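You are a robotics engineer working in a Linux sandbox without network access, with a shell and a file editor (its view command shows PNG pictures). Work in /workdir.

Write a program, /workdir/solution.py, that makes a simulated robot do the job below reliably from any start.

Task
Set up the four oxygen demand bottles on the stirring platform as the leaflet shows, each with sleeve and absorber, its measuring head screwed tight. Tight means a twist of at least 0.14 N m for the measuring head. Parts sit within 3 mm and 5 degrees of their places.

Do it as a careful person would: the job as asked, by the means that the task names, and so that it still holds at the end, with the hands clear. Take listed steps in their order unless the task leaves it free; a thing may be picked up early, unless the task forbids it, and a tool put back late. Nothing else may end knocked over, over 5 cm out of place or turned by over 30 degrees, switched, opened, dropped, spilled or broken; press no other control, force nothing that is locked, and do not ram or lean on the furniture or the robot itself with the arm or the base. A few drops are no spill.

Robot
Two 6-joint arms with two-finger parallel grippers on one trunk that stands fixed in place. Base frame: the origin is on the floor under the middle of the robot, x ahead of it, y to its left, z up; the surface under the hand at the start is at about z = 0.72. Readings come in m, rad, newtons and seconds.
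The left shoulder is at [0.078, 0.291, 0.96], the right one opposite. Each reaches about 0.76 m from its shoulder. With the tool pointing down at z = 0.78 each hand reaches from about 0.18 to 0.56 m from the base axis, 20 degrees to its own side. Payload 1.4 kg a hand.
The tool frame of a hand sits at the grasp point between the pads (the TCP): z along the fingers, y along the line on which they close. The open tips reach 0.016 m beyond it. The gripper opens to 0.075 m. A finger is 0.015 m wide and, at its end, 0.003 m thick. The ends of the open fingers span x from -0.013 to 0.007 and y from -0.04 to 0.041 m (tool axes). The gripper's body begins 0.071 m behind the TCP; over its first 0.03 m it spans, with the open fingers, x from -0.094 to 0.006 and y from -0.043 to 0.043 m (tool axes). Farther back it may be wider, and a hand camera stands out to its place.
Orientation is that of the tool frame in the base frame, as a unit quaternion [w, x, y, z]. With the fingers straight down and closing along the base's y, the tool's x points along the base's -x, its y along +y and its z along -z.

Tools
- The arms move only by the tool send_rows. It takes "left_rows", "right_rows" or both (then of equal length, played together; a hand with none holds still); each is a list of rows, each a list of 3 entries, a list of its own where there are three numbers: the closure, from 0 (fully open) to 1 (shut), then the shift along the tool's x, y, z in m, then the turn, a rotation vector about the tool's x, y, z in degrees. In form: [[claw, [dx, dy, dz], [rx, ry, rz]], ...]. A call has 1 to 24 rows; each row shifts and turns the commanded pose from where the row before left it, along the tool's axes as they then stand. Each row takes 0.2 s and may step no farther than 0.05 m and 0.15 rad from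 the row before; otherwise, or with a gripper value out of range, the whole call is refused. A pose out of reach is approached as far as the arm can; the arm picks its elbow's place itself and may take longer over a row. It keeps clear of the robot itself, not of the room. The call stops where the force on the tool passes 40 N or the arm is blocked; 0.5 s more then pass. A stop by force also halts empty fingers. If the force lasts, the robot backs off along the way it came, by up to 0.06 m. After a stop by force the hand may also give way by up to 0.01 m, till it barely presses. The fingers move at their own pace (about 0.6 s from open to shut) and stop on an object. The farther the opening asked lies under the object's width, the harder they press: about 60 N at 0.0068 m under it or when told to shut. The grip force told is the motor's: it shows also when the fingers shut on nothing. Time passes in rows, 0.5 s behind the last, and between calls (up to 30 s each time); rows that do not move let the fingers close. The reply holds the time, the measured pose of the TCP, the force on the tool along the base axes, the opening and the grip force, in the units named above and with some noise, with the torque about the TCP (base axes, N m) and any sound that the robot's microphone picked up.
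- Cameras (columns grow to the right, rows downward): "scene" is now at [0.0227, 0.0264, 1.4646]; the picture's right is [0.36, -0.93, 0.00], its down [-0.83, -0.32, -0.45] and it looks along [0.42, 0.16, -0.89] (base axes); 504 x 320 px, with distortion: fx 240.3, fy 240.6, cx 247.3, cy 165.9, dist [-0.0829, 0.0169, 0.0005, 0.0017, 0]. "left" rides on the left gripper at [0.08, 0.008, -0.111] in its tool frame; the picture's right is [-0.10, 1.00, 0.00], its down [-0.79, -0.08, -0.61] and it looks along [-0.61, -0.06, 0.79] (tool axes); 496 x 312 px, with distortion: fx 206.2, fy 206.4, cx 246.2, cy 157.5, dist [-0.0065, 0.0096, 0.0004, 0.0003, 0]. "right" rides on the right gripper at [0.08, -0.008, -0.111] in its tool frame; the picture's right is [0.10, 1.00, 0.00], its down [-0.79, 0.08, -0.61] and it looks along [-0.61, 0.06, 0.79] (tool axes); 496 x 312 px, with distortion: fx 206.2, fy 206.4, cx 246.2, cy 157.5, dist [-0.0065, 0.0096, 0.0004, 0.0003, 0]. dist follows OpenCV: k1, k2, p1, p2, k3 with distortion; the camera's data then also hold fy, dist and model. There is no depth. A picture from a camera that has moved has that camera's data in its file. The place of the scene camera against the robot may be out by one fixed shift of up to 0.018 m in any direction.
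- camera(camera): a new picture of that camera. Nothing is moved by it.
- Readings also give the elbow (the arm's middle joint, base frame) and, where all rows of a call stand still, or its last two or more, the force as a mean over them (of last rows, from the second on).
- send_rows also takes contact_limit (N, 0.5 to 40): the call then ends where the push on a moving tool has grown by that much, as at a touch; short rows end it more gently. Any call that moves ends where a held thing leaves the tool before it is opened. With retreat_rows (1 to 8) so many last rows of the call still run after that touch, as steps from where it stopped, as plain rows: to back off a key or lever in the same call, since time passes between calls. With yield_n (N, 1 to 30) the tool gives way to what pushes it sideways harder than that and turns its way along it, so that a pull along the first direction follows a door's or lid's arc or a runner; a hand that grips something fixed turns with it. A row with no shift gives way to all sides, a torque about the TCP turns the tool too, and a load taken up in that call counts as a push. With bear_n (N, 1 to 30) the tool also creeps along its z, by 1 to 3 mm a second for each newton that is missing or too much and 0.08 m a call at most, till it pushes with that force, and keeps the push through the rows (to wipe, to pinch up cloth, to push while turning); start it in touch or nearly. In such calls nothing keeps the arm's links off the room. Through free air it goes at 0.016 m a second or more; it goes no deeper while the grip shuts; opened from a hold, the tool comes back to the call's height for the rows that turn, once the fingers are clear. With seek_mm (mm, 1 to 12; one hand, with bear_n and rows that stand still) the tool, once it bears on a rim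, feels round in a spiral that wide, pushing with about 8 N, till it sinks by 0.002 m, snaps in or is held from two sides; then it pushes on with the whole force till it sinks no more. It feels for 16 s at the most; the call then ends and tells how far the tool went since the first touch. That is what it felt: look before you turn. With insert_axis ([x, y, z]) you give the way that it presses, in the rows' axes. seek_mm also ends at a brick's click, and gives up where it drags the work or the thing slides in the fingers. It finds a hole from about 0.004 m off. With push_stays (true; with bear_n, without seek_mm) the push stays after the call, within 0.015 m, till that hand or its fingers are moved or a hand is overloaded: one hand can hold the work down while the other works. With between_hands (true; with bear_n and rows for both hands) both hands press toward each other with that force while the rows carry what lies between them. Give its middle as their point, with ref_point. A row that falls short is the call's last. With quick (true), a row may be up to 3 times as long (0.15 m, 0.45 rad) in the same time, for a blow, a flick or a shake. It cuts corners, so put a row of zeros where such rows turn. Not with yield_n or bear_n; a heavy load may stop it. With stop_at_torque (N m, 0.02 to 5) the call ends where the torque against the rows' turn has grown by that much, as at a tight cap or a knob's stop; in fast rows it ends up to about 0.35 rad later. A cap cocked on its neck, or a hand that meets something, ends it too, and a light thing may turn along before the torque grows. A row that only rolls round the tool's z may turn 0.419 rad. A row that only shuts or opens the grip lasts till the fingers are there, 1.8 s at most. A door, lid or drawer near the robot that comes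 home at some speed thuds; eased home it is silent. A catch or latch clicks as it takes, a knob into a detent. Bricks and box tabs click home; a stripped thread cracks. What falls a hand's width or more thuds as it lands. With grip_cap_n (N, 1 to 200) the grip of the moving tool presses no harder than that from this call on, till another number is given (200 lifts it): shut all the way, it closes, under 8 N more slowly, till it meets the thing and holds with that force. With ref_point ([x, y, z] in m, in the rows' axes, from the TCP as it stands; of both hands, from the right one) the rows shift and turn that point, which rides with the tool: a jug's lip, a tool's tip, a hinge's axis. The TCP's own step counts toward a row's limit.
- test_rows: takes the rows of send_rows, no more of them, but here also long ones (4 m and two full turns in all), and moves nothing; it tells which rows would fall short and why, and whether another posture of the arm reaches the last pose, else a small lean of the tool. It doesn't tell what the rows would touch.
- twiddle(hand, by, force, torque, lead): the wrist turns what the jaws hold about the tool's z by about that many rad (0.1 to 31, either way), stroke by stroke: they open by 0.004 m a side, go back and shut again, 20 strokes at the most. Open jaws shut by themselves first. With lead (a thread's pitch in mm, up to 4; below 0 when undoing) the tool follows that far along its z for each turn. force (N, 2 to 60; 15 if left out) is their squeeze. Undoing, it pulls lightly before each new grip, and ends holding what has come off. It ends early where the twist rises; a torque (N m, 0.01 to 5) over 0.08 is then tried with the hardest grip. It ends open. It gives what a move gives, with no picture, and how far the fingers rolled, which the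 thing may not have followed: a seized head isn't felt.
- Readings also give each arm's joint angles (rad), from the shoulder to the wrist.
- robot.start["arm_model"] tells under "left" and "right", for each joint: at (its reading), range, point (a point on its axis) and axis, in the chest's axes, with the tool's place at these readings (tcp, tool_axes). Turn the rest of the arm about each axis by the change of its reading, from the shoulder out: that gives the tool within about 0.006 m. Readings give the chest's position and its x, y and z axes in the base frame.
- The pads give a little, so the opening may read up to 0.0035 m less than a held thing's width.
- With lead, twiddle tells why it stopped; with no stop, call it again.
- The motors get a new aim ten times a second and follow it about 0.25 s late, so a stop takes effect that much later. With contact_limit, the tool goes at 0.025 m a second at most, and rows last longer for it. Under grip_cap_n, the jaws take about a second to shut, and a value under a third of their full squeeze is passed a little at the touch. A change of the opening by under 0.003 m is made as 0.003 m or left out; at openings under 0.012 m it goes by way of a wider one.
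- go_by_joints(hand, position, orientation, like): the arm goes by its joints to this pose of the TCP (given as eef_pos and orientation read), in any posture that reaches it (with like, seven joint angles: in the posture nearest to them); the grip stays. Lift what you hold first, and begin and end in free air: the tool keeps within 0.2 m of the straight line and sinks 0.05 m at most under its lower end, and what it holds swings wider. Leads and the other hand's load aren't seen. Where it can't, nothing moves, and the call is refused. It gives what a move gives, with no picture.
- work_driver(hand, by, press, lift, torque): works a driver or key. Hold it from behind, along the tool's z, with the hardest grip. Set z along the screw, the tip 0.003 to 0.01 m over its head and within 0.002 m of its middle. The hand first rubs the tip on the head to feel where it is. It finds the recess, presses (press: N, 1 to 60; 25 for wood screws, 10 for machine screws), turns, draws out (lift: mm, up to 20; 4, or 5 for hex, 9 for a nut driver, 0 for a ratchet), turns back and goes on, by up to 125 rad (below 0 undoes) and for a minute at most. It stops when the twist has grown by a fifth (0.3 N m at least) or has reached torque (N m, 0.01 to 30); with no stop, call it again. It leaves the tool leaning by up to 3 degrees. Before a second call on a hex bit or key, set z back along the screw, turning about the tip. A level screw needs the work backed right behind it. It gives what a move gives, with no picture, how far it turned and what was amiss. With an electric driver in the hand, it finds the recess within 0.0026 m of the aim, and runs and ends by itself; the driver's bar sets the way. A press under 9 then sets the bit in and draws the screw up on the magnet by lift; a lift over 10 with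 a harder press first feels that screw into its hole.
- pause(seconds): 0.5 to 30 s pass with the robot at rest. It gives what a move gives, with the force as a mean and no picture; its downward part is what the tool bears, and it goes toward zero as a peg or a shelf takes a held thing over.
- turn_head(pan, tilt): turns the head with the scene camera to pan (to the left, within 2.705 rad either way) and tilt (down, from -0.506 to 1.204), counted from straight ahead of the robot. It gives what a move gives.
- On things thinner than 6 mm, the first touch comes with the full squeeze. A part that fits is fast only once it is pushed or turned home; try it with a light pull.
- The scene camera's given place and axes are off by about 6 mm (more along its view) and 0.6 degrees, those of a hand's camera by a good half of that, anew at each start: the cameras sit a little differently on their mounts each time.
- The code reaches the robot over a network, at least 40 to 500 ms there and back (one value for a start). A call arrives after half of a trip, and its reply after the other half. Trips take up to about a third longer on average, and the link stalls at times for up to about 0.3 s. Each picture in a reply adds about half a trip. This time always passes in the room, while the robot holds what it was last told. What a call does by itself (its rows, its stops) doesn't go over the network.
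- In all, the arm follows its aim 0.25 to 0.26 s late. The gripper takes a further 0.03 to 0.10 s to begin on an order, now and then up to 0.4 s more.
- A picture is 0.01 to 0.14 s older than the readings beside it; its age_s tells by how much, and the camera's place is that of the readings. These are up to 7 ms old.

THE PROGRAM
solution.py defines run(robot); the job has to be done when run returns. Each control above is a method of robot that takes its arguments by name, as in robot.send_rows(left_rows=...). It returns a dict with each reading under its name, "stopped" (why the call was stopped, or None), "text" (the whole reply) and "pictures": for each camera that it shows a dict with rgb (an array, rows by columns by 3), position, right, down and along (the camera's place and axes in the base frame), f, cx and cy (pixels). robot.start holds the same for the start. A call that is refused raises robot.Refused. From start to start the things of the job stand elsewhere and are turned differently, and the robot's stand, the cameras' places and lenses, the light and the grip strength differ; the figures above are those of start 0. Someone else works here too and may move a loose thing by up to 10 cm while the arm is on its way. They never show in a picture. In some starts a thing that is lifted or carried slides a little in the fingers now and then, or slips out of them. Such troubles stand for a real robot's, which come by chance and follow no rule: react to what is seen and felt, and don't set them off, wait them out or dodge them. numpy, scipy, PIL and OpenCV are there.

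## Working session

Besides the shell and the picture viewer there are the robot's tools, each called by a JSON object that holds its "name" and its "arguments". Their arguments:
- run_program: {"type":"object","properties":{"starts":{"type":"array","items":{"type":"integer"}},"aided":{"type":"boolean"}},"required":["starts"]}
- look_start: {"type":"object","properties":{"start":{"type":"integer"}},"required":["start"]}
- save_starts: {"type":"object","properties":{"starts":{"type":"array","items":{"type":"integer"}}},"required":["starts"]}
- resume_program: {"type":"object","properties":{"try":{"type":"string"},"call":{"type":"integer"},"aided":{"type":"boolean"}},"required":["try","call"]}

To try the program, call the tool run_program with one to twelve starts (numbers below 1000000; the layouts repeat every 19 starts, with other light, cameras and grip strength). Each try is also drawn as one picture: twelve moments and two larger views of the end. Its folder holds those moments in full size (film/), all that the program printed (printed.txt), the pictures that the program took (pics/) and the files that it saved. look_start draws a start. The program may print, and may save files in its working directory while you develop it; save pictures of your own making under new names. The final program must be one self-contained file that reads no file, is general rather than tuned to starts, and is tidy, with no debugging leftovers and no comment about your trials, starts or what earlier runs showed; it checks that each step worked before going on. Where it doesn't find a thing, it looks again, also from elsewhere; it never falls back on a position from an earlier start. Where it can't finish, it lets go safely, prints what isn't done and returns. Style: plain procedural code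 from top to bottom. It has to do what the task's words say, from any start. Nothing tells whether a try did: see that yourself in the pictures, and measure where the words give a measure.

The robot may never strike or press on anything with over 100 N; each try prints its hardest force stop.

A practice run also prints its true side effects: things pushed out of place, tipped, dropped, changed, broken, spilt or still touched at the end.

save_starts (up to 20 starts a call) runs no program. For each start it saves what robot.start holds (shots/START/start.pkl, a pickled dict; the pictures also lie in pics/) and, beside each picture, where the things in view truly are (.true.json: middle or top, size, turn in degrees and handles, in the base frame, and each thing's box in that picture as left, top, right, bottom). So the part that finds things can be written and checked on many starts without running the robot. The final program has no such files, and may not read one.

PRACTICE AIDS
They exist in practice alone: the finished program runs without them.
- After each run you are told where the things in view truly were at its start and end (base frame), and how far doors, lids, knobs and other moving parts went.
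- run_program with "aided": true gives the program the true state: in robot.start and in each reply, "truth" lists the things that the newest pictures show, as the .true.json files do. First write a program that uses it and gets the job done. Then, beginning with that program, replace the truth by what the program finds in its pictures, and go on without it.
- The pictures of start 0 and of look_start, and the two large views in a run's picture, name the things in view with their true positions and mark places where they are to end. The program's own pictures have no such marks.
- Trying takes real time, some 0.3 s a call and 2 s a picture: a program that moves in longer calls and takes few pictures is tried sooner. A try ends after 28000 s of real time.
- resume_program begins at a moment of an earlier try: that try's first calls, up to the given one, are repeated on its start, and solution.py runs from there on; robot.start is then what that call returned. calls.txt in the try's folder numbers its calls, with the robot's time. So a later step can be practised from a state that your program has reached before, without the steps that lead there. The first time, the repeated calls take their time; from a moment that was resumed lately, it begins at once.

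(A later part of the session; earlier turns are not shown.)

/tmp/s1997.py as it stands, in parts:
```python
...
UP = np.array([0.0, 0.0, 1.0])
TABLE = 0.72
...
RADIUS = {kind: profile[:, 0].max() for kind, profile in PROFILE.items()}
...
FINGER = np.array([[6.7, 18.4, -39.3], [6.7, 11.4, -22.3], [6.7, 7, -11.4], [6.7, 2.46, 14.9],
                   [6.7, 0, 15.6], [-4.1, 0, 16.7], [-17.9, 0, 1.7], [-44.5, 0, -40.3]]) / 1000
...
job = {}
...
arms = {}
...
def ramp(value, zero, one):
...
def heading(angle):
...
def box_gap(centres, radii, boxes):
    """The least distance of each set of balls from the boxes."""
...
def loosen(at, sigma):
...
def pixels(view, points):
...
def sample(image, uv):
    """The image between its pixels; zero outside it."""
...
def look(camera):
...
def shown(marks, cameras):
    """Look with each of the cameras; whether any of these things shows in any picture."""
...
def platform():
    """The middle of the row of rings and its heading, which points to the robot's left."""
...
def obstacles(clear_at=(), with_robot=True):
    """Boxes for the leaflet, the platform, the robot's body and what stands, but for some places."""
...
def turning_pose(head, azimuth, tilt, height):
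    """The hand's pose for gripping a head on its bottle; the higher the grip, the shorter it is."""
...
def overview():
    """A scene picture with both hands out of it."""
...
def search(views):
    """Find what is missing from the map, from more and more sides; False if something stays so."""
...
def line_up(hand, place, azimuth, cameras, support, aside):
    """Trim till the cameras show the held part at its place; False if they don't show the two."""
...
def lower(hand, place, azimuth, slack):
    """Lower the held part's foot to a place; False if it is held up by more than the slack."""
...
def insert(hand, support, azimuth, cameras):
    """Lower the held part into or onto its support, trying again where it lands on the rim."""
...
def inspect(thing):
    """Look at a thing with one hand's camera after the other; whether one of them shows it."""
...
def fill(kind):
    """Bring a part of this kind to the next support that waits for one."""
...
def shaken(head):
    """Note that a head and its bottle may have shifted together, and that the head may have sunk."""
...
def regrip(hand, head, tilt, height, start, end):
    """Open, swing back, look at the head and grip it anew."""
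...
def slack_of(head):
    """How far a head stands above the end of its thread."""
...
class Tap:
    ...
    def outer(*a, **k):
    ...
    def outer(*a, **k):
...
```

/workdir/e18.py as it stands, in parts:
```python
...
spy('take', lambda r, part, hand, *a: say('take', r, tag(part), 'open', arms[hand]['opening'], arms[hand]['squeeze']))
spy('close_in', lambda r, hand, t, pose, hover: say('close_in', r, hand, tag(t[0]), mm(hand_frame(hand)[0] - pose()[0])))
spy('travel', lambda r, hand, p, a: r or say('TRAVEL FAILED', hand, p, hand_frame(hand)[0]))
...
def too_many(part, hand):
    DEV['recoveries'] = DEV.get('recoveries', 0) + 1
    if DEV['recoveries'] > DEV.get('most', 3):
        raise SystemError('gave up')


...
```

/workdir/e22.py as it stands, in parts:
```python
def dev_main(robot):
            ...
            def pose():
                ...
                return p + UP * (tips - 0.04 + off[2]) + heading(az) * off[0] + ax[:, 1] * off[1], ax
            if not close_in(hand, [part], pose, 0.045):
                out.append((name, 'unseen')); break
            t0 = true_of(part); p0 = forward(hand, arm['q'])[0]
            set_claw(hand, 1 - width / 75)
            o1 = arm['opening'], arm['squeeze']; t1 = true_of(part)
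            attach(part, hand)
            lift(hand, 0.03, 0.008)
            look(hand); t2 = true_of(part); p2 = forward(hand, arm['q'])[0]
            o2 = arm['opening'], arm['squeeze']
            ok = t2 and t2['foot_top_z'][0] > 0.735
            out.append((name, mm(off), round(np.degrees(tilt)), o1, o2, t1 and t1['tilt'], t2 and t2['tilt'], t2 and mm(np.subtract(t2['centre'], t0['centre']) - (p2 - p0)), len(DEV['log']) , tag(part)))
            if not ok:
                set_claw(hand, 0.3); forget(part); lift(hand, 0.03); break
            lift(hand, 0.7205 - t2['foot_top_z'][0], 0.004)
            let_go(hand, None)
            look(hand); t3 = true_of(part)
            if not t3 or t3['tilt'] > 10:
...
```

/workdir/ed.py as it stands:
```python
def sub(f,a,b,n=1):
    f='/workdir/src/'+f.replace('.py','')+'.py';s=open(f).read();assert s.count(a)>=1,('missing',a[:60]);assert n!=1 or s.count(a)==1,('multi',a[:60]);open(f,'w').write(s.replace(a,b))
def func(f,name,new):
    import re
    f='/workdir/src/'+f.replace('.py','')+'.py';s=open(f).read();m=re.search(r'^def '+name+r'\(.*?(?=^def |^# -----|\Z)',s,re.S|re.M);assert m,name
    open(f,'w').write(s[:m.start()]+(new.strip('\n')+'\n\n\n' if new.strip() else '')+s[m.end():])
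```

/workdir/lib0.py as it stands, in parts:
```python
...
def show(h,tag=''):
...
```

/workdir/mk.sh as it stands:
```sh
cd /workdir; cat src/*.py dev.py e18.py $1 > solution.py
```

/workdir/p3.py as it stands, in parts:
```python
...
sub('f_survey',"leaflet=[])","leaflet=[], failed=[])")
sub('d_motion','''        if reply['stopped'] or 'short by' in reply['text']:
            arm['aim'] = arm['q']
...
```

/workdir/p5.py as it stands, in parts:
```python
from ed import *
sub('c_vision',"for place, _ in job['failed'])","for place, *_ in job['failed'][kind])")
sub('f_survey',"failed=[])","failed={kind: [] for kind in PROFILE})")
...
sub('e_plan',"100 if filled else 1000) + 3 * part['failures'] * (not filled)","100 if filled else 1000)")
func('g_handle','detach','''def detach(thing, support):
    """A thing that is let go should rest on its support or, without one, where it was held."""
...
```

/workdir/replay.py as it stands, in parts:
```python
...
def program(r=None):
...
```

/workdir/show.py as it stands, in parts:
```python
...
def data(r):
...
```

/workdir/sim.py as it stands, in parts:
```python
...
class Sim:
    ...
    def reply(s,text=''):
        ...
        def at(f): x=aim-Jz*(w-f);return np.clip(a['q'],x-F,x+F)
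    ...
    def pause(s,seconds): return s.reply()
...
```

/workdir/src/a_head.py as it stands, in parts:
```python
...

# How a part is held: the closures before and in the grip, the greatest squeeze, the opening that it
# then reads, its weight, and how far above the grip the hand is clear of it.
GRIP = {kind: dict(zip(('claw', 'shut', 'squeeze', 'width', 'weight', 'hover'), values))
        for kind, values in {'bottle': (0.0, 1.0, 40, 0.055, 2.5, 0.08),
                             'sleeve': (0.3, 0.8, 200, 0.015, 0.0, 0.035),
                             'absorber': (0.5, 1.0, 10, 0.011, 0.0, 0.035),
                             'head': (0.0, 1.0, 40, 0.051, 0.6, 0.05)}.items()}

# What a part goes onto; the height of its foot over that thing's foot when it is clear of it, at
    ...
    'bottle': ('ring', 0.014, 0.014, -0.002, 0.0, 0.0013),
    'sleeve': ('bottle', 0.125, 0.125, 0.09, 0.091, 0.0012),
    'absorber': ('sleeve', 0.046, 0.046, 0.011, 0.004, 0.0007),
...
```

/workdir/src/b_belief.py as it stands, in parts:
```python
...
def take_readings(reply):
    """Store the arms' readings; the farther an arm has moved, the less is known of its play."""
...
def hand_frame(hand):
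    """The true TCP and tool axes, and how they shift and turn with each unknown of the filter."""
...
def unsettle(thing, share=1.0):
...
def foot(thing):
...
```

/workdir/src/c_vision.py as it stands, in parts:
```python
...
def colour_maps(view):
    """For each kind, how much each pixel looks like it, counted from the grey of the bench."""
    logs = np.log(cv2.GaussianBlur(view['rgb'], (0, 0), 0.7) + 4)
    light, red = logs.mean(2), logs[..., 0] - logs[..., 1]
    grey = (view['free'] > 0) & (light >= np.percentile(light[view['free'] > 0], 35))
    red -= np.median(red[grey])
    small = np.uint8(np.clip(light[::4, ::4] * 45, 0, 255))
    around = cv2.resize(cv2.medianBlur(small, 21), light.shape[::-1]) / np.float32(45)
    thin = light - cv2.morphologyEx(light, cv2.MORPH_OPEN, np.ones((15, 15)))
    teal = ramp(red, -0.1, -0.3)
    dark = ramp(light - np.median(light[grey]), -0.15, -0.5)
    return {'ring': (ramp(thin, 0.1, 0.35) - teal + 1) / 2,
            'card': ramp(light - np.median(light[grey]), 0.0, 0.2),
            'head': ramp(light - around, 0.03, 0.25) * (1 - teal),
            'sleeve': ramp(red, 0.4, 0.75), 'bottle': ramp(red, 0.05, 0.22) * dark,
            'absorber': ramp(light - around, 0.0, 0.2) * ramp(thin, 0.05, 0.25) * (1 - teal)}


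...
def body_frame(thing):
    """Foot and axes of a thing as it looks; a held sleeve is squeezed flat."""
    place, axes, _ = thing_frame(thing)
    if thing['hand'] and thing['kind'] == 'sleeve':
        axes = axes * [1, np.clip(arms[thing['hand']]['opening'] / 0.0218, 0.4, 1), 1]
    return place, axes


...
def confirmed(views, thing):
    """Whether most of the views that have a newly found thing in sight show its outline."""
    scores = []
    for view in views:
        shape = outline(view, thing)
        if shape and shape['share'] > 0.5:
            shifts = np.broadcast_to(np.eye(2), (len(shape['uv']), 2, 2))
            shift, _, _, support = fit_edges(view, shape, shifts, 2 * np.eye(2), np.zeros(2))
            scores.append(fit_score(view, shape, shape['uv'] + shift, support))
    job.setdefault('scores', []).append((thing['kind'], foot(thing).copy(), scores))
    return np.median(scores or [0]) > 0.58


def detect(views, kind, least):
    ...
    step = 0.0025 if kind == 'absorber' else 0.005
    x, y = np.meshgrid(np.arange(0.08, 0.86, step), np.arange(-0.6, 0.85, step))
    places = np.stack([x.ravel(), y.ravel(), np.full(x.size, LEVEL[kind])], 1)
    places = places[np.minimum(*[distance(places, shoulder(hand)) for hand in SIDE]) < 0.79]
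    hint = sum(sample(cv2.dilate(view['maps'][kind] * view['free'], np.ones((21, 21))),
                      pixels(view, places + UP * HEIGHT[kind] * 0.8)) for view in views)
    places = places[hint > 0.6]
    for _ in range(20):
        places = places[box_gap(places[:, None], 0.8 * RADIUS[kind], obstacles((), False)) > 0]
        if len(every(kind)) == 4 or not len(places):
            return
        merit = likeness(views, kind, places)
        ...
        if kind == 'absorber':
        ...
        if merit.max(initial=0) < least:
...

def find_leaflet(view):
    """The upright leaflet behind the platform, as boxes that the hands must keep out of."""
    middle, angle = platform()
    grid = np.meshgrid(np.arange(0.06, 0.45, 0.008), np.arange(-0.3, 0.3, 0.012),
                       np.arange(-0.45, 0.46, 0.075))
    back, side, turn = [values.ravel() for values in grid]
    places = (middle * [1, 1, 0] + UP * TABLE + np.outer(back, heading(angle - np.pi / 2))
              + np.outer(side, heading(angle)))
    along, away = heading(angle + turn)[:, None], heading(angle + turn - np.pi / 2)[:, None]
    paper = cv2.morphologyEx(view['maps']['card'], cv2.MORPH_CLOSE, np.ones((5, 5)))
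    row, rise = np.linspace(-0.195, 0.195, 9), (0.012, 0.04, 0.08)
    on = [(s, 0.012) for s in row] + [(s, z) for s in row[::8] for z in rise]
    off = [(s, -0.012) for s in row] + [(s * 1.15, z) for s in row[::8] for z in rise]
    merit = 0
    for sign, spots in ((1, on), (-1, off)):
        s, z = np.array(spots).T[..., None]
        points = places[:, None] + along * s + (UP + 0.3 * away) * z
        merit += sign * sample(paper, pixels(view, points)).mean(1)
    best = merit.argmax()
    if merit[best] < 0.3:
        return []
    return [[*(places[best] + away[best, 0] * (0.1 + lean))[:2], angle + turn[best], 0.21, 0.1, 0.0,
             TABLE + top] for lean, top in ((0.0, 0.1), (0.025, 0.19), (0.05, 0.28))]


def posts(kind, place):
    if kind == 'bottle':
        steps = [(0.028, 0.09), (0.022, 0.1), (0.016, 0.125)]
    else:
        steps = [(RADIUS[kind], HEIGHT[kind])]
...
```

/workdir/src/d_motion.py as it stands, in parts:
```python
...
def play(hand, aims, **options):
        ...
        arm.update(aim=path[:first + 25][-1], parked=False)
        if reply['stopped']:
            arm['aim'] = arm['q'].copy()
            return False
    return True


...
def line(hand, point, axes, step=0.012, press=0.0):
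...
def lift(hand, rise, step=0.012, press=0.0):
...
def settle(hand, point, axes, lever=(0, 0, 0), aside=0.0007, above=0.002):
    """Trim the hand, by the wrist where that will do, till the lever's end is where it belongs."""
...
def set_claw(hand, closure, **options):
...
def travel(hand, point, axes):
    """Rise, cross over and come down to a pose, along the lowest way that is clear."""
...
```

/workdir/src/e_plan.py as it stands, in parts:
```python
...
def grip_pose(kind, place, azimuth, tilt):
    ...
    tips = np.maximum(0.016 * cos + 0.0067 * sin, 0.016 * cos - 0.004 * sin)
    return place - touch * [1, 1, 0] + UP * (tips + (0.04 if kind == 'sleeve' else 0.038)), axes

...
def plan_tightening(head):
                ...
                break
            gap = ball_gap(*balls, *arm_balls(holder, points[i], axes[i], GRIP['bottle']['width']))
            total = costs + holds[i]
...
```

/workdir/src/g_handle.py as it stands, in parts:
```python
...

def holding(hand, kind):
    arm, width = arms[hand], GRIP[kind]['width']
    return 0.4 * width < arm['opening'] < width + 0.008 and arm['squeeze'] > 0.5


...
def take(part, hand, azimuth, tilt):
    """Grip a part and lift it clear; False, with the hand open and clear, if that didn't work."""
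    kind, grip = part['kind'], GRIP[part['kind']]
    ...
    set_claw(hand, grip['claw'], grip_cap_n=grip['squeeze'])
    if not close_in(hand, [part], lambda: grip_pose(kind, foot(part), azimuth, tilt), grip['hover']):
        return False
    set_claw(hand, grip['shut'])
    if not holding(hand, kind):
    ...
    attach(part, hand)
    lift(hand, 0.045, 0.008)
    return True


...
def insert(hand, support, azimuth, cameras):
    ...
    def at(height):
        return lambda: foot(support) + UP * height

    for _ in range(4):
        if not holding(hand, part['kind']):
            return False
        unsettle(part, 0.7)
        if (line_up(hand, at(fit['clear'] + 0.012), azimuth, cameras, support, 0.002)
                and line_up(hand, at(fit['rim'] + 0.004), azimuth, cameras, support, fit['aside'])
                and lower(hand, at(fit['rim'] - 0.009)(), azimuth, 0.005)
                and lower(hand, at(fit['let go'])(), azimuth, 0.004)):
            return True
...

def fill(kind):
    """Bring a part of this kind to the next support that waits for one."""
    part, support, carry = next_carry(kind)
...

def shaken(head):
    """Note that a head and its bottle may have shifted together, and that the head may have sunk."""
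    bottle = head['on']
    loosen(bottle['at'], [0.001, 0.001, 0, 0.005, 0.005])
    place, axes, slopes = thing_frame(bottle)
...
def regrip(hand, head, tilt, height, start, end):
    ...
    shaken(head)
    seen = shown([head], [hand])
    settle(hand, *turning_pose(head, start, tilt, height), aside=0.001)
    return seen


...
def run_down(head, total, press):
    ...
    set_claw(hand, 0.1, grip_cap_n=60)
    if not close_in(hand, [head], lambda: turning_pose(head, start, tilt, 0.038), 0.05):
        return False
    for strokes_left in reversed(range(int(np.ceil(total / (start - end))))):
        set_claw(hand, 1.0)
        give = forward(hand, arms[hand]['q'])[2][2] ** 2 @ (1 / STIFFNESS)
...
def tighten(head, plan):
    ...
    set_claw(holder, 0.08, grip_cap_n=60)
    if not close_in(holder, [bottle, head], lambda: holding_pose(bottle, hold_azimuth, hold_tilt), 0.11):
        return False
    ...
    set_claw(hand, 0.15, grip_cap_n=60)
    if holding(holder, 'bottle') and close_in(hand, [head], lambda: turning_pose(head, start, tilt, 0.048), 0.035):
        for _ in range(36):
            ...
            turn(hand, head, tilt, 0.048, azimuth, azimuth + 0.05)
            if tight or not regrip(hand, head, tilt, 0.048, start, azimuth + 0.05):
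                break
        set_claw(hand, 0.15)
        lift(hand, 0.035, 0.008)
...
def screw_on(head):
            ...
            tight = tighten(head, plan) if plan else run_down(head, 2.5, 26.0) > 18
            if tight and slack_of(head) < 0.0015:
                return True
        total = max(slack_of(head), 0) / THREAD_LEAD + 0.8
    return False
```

View /workdir/v/x.png

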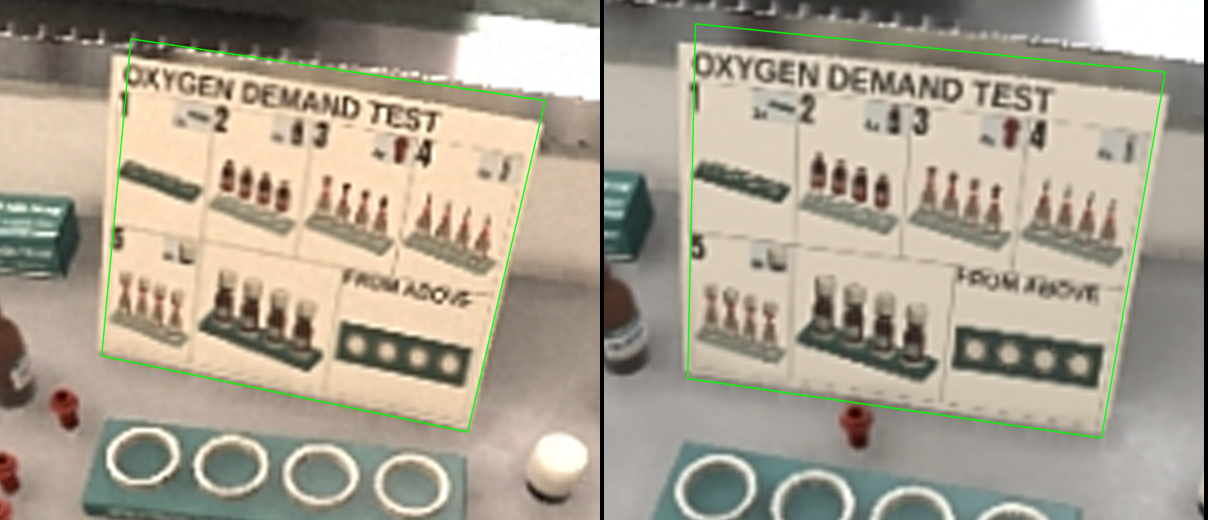

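```bash
cd /workdir && cat > /tmp/ed1.py <<'E'
import sys;sys.path.insert(0,'/workdir')
from ed import *
func('c_vision','find_leaflet','''
def find_leaflet(view):
    """The leaflet that leans back behind the platform, as boxes that the hands must keep out of."""
    middle, angle = platform()
    grid = np.meshgrid(np.arange(0.06, 0.45, 0.008), np.arange(-0.3, 0.3, 0.01), np.arange(-0.4, 0.41, 0.04))
    back, side, turn = [values.ravel() for values in grid]
    places = (middle * [1, 1, 0] + UP * TABLE + np.outer(back, heading(angle - np.pi / 2))
              + np.outer(side, heading(angle)))
    along, away = heading(angle + turn), heading(angle + turn - np.pi / 2)

    def on_sheet(image, spots):
        return sample(image, pixels(view, places[:, None] + along[:, None] * spots[:, :1]
                                    + (UP + 0.58 * away[:, None]) * spots[:, 1:]))

    rim = np.array([(s, z) for s in np.linspace(-1, 1, 7) for z in np.linspace(-1, 1, 7)
                    if (abs(s) == 1) != (abs(z) == 1)])
    outward, rim = np.trunc(rim), rim * [0.21, 0.1325] + [0, 0.1325]
    paper = cv2.morphologyEx(view['rgb'], cv2.MORPH_CLOSE, np.ones((5, 5)))
    edge = np.linalg.norm(on_sheet(paper, rim - 0.007 * outward) - on_sheet(paper, rim + 0.007 * outward), axis=-1)
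    ink = cv2.GaussianBlur(ramp((paper - view['rgb']).mean(2), 10, 40), (0, 0), 3)
    inked = np.minimum(on_sheet(ink, rim - 0.04 * outward), 0.15) / 0.15
    merit = (edge / (edge + 20) + 0.5 * inked).mean(1)
    best = merit.argmax()
    print('leaflet', merit[best].round(2), np.median(merit).round(2))
    if merit[best] < 0.6:
        return []
    return [[*(places[best] + away[best] * (0.1 + 0.58 * rise / 2))[:2], angle + turn[best], 0.18,
             0.07 - 0.58 * rise / 2, 0.03, TABLE + rise + 0.07] for rise in (0.0, 0.07, 0.14, 0.21)]
''')
sub('c_vision',"            'card': ramp(light - np.median(light[grey]), 0.0, 0.2),\n","")
E
python3 /tmp/ed1.py; sh mk.sh; cat > t33.py <<'E'
from replay import *
import time
ims=[]
for r in sorted(glob.glob('/workdir/runs/02[789]_*'))+sorted(glob.glob('/workdir/runs/03*')):
    r=os.path.basename(r);g=program();D=data(r)
    S=pickle.loads(D['marks'][min(D['marks'])]) if D.get('marks') else D['state']
    g['belief'].update(S['belief']);g['arms'].update(S['arms']);g['things'][:]=S['things'];g['job'].update(S['job'])
    p=D['log'][5][2]['pictures']['scene'];v=g['new_view']('scene',dict(p,rgb=cv2.imread(D['file'][6])[...,::-1].copy()))
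    os.chdir('/workdir');t0=time.time();new=g['find_leaflet'](v)
    T=[x for n,k,q in D['log'] for x in q.get('truth') or [] if 'oxygen demand leaflet' in x['name']][:1]
    if T and new: print(r,np.round((np.array(new[0][:2])-T[0]['centre'][:2])*1e3),round((np.degrees(new[0][2])-T[0]['yaw']+90)%180-90),round(time.time()-t0,1))
    else: print(r,new[:1],T)
E
python3 t33.py | paste - -
```

```text
Traceback (most recent call last):
  File "/workdir/t33.py", line 5, in <module>
    r=os.path.basename(r);g=program();D=data(r)
                                        ~~~~^^^
  File "/workdir/show.py", line 6, in data
    calls=[i+1 for i,(n,k,r) in enumerate(D['log']) if n=='camera'];D['file']=dict(zip(calls,files));assert len(calls)==len(files),(len(calls),len(files));return D
                                                                                                            ^^^^^^^^^^^^^^^^^^^^^^
AssertionError: (13, 14)
```

```bash
cd /workdir && sed -i 's/^    r=os.path.basename(r);g=program();D=data(r)$/    r=os.path.basename(r);g=program()\n    try: D=data(r)\n    except Exception: continue/' t33.py && python3 t33.py | paste - -
```

```text
leaflet 1.21 0.59	028_start1995 [13.  7.] -1 0.4
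leaflet 1.16 0.55	028_start1996 [[np.float64(0.7543990477975143), np.float64(0.24997756114834702), np.float64(1.6358059510137501), 0.18, 0.07, 0.03, 0.79]] []
leaflet 1.18 0.51	028_start1997 [[np.float64(0.8510928710884829), np.float64(0.06450848037637141), np.float64(1.627417087911914), 0.18, 0.07, 0.03, 0.79]] []
leaflet 1.21 0.55	028_start1999 [[np.float64(0.717242625804218), np.float64(0.08957658120879108), np.float64(1.4914980440026906), 0.18, 0.07, 0.03, 0.79]] []
leaflet 1.19 0.51	028_start2001 [[np.float64(0.7568244352270379), np.float64(0.09069397828635622), np.float64(1.6205882554837048), 0.18, 0.07, 0.03, 0.79]] []
leaflet 1.21 0.55	028_start2002 [7. 8.] 1 0.3
leaflet 1.15 0.53	028_start2004 [12.  3.] 2 0.3
leaflet 1.18 0.52	028_start2005 [[np.float64(0.6768090550860946), np.float64(0.04897783350782094), np.float64(1.5604236820850208), 0.18, 0.07, 0.03, 0.79]] []
leaflet 1.18 0.55	028_start2006 [[np.float64(0.75958103376063), np.float64(0.07397338014242578), np.float64(1.5789537689592483), 0.18, 0.07, 0.03, 0.79]] []
leaflet 1.2 0.55	028_start2007 [[np.float64(0.7318846690106119), np.float64(0.16710975482440074), np.float64(1.574540656326002), 0.18, 0.07, 0.03, 0.79]] []
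leaflet 1.24 0.59	029_start1995 [[np.float64(0.8100357877417714), np.float64(0.16081248949278296), np.float64(1.4891676566356384), 0.18, 0.07, 0.03, 0.79]] []
leaflet 1.22 0.55	029_start2002 [[np.float64(0.7347296530422094), np.float64(0.18666508857313896), np.float64(1.6122339531446237), 0.18, 0.07, 0.03, 0.79]] []
leaflet 1.18 0.52	029_start2005 [[np.float64(0.676398692012665), np.float64(0.05087406124982612), np.float64(1.5620107101651979), 0.18, 0.07, 0.03, 0.79]] []
leaflet 1.19 0.55	029_start2006 [[np.float64(0.7565487840286663), np.float64(0.06975431092861549), np.float64(1.5747636896872788), 0.18, 0.07, 0.03, 0.79]] []
```

```bash
cd /workdir && cat >> t33.py <<'E'
    if r.startswith('028'):
        im=cv2.imread(D['file'][6]);b=new[0];a=g['heading'](b[2]);w=g['heading'](b[2]-np.pi/2);P=[np.r_[b[:2],.72]+a*s*.21-w*.1+(g['UP']+.58*w)*z for s,z in((-1,.265),(-1,0),(1,0),(1,.265))]
        cv2.polylines(im,[np.int32(g['pixels'](v,np.array(P))*16)],True,(0,255,0),1,cv2.LINE_AA,4);ims.append(im[:150,160:400])
cv2.imwrite('/workdir/v/x.png',vs([hs(ims[i:i+5]) for i in range(0,len(ims),5)]))
E
python3 t33.py >/dev/null
```

```text
(no output)
```

View /workdir/v/x.png

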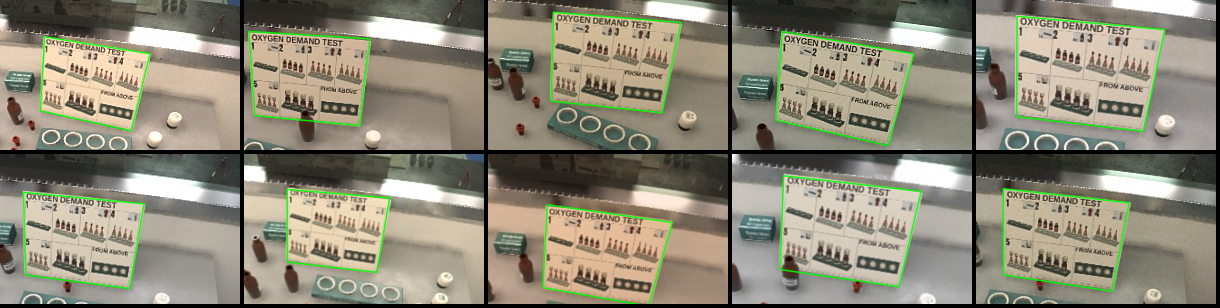

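```bash
cd /workdir && cp -r src /tmp/src_ctx7 && sed -n 104,113p src/b_belief.py && cat > /tmp/ed2.py <<'E'
import sys;sys.path.insert(0,'/workdir')
from ed import *
sub('c_vision',"    print('leaflet', merit[best].round(2), np.median(merit).round(2))\n    if merit[best] < 0.6:","    if merit[best] < 0.85:")
sub('a_head','''# How a part is held: the closures before and in the grip, the greatest squeeze, the opening that it
# then reads, its weight, and how far above the grip the hand is clear of it.
GRIP = {kind: dict(zip(('claw', 'shut', 'squeeze', 'width', 'weight', 'hover'), values))
        for kind, values in {'bottle': (0.0, 1.0, 40, 0.055, 2.5, 0.08),
                             'sleeve': (0.3, 0.8, 200, 0.015, 0.0, 0.035),
                             'absorber': (0.5, 1.0, 10, 0.011, 0.0, 0.035),
                             'head': (0.0, 1.0, 40, 0.051, 0.6, 0.05)}.items()}
''','''# How a part is held: the closure before the grip, the squeeze, the least opening in the grip, its
# weight, how far above the grip the hand is clear of it, and how far the grip's height may be out.
GRIP = {kind: dict(zip(('claw', 'squeeze', 'least', 'weight', 'hover', 'leeway'), values))
        for kind, values in {'bottle': (0.0, 40, 0.04, 2.5, 0.08, 0.004),
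                             'sleeve': (0.3, 3, 0.008, 0.0, 0.045, 0.0015),
                             'absorber': (0.5, 10, 0.006, 0.0, 0.035, 0.0012),
                             'head': (0.0, 40, 0.04, 0.6, 0.05, 0.0025)}.items()}
''')
sub('a_head',"('bottle', 0.125, 0.125, 0.09, 0.091, 0.0012)","('bottle', 0.125, 0.125, 0.099, 0.091, 0.0012)")
sub('c_vision',"/ 0.0218, 0.4, 1), 1]","/ 0.0302, 0.4, 1), 1]")
sub('c_vision',"np.median(scores or [0]) > 0.58","np.median(scores or [0]) > 0.7")
sub('c_vision',"        places = places[box_gap(places[:, None], 0.8 * RADIUS[kind], obstacles((), False)) > 0]\n",
"""        boxes = obstacles((), False)[len(job['leaflet']):]
        places = places[(box_gap(places[:, None], 0.8 * RADIUS[kind], boxes) > 0)
                        & (box_gap(places[:, None], 0.0, job['leaflet']) > -0.005)]
""")
sub('e_plan',"(0.04 if kind == 'sleeve' else 0.038)","(0.028 if kind == 'sleeve' else 0.038)")
sub('e_plan',"GRIP['bottle']['width']","2 * RADIUS['bottle']")
sub('d_motion',"""        if reply['stopped']:
            arm['aim'] = arm['q'].copy()
""","""        if reply['stopped']:
            arm['aim'] = arm['q'].copy()
            take_readings(job['robot'].pause(seconds=1.0))
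""")
func('g_handle','holding','''
def holding(hand, kind):
    return GRIP[kind]['least'] < arms[hand]['opening'] < 2 * RADIUS[kind] + 0.006
''')
func('g_handle','close_in','''
def close_in(hand, kind, marks, pose, hover):
    """Bring the open fingers down to a pose, looking as they go; False if the marks given don't show."""
    def in_sight():
        return shown(marks, [hand]) or not marks or shown(marks, [hand])

    if not travel(hand, pose()[0] + UP * hover, pose()[1]):
        return False
    if not in_sight():
        marks[0]['missed'] += 3
        return False
    settle(hand, pose()[0] + UP * hover, pose()[1], aside=0.002, above=0.004)
    line(hand, *pose())
    leeway = GRIP[kind]['leeway']
    if (settle(hand, *pose(), aside=0.0012, above=leeway + 0.001) and in_sight()
            and settle(hand, *pose(), (0, 0, 0.008), 0.0008, leeway)):
        return True
    lift(hand, hover)
    return False
''')
sub('g_handle',"close_in(hand, [part], lambda","close_in(hand, kind, [part], lambda")
sub('g_handle',"set_claw(hand, grip['shut'])","set_claw(hand, 1.0)")
sub('g_handle',"""    lift(hand, 0.045, 0.008)
    return True
""","""    lift(hand, 0.045, 0.008)
    return holding(hand, kind)
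""")
sub('g_handle','"""Grip a part and lift it clear; False, with the hand open and clear, if that didn\'t work."""','"""Grip a part and lift it clear; False, with the hand empty and clear, if that didn\'t work."""')
sub('g_handle',"""        unsettle(part, 0.7)
        if (line_up(hand, at(fit['clear']""","""        unsettle(part, 0.7)
        if (line_up(hand, at(fit['clear']""")
sub('g_handle',"lower(hand, at(fit['let go'])(), azimuth, 0.004)):","lower(hand, at(deepest())(), azimuth, 0.004)):")
sub('g_handle',"""        return lambda: foot(support) + UP * height

""","""        return lambda: foot(support) + UP * height

    def deepest():
        point, axes, _ = hand_frame(hand)
        tips = point[2] + (FINGER[4:7] @ axes[2]).min()
        return max(fit['let go'], fit['rim'] + 0.0025 + foot(part)[2] - tips)

""")
sub('g_handle',"close_in(hand, [head], lambda: turning_pose(head, start, tilt, 0.038), 0.05)","close_in(hand, 'head', [head], lambda: turning_pose(head, start, tilt, 0.038), 0.05)")
sub('g_handle',"close_in(holder, [bottle, head], lambda","close_in(holder, 'bottle', [bottle, head], lambda")
sub('g_handle',"close_in(hand, [head], lambda: turning_pose(head, start, tilt, 0.048), 0.035)","close_in(hand, 'head', [], lambda: turning_pose(head, start, tilt, 0.048), 0.035)")
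sub('g_handle',"    seen = shown([head], [hand])\n","    look(hand)\n")
sub('g_handle',"aside=0.001)\n    return seen\n","aside=0.001)\n")
sub('g_handle',"""            if tight or not regrip(hand, head, tilt, 0.048, start, azimuth + 0.05):
                break
""","""            if tight or not holding(hand, 'head'):
                break
            regrip(hand, head, tilt, 0.048, start, azimuth + 0.05)
""")
sub('g_handle',"""            if tight and slack_of(head) < 0.0015:
                return True
""","""            shaken(head)
            if inspect(head) and tight and slack_of(head) < 0.0025:
                return True
""")
sub('h_run',"""            fill(kind)
""","""            if any(thing['missed'] >= 3 and not thing['on'] for thing in things):
                search([overview()])
                continue
            fill(kind)
""")
E
python3 /tmp/ed2.py; sed -i "s/spy('close_in', lambda r, hand, t, pose, hover: say('close_in', r, hand, tag(t\[0\]),/spy('close_in', lambda r, hand, kind, t, pose, hover: say('close_in', r, hand, t and tag(t[0]),/; s/DEV.get('most', 3)/DEV.get('most', 5)/" e18.py; sh mk.sh; time python3 sim.py 3
```

```text
def looseness(thing):
    """The covariance by which a thing may shift: on its base, or sliding and pitching in the grip."""
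    if not thing['hand']:
        return np.diag([0.003, 0.003, 0.0005, 0, 0]) ** 2
    x, _, z = belief['mean'][thing['at'][:3]]
    pitch = 0.04 * np.array([z, 0, -x, 0, 1])
    return np.diag([0.0015, 0.0002, 0.002, 0.003, 0]) ** 2 + np.outer(pitch, pitch)


== 3
recover a22 344; recover a21 353; [False, False, False, False]
calls 917 cpu 55
4 4 4 0 {'thing': (0.018, 870), 'body': (0.033, 413), 'table': (0.022, 537), 'arm': (0.018, 886)} 1113
real	0m55.266s
user	0m53.851s
sys	0m2.004s
```

```bash
cd /workdir && python3 - <<'E'
from ed import *
sub('g_handle',"""            shaken(head)
            if inspect(head)""","""            shaken(head)
            loosen(head['at'][2], 0.003)
            if inspect(head)""")
E
sh mk.sh
```

```text
(no output)
```

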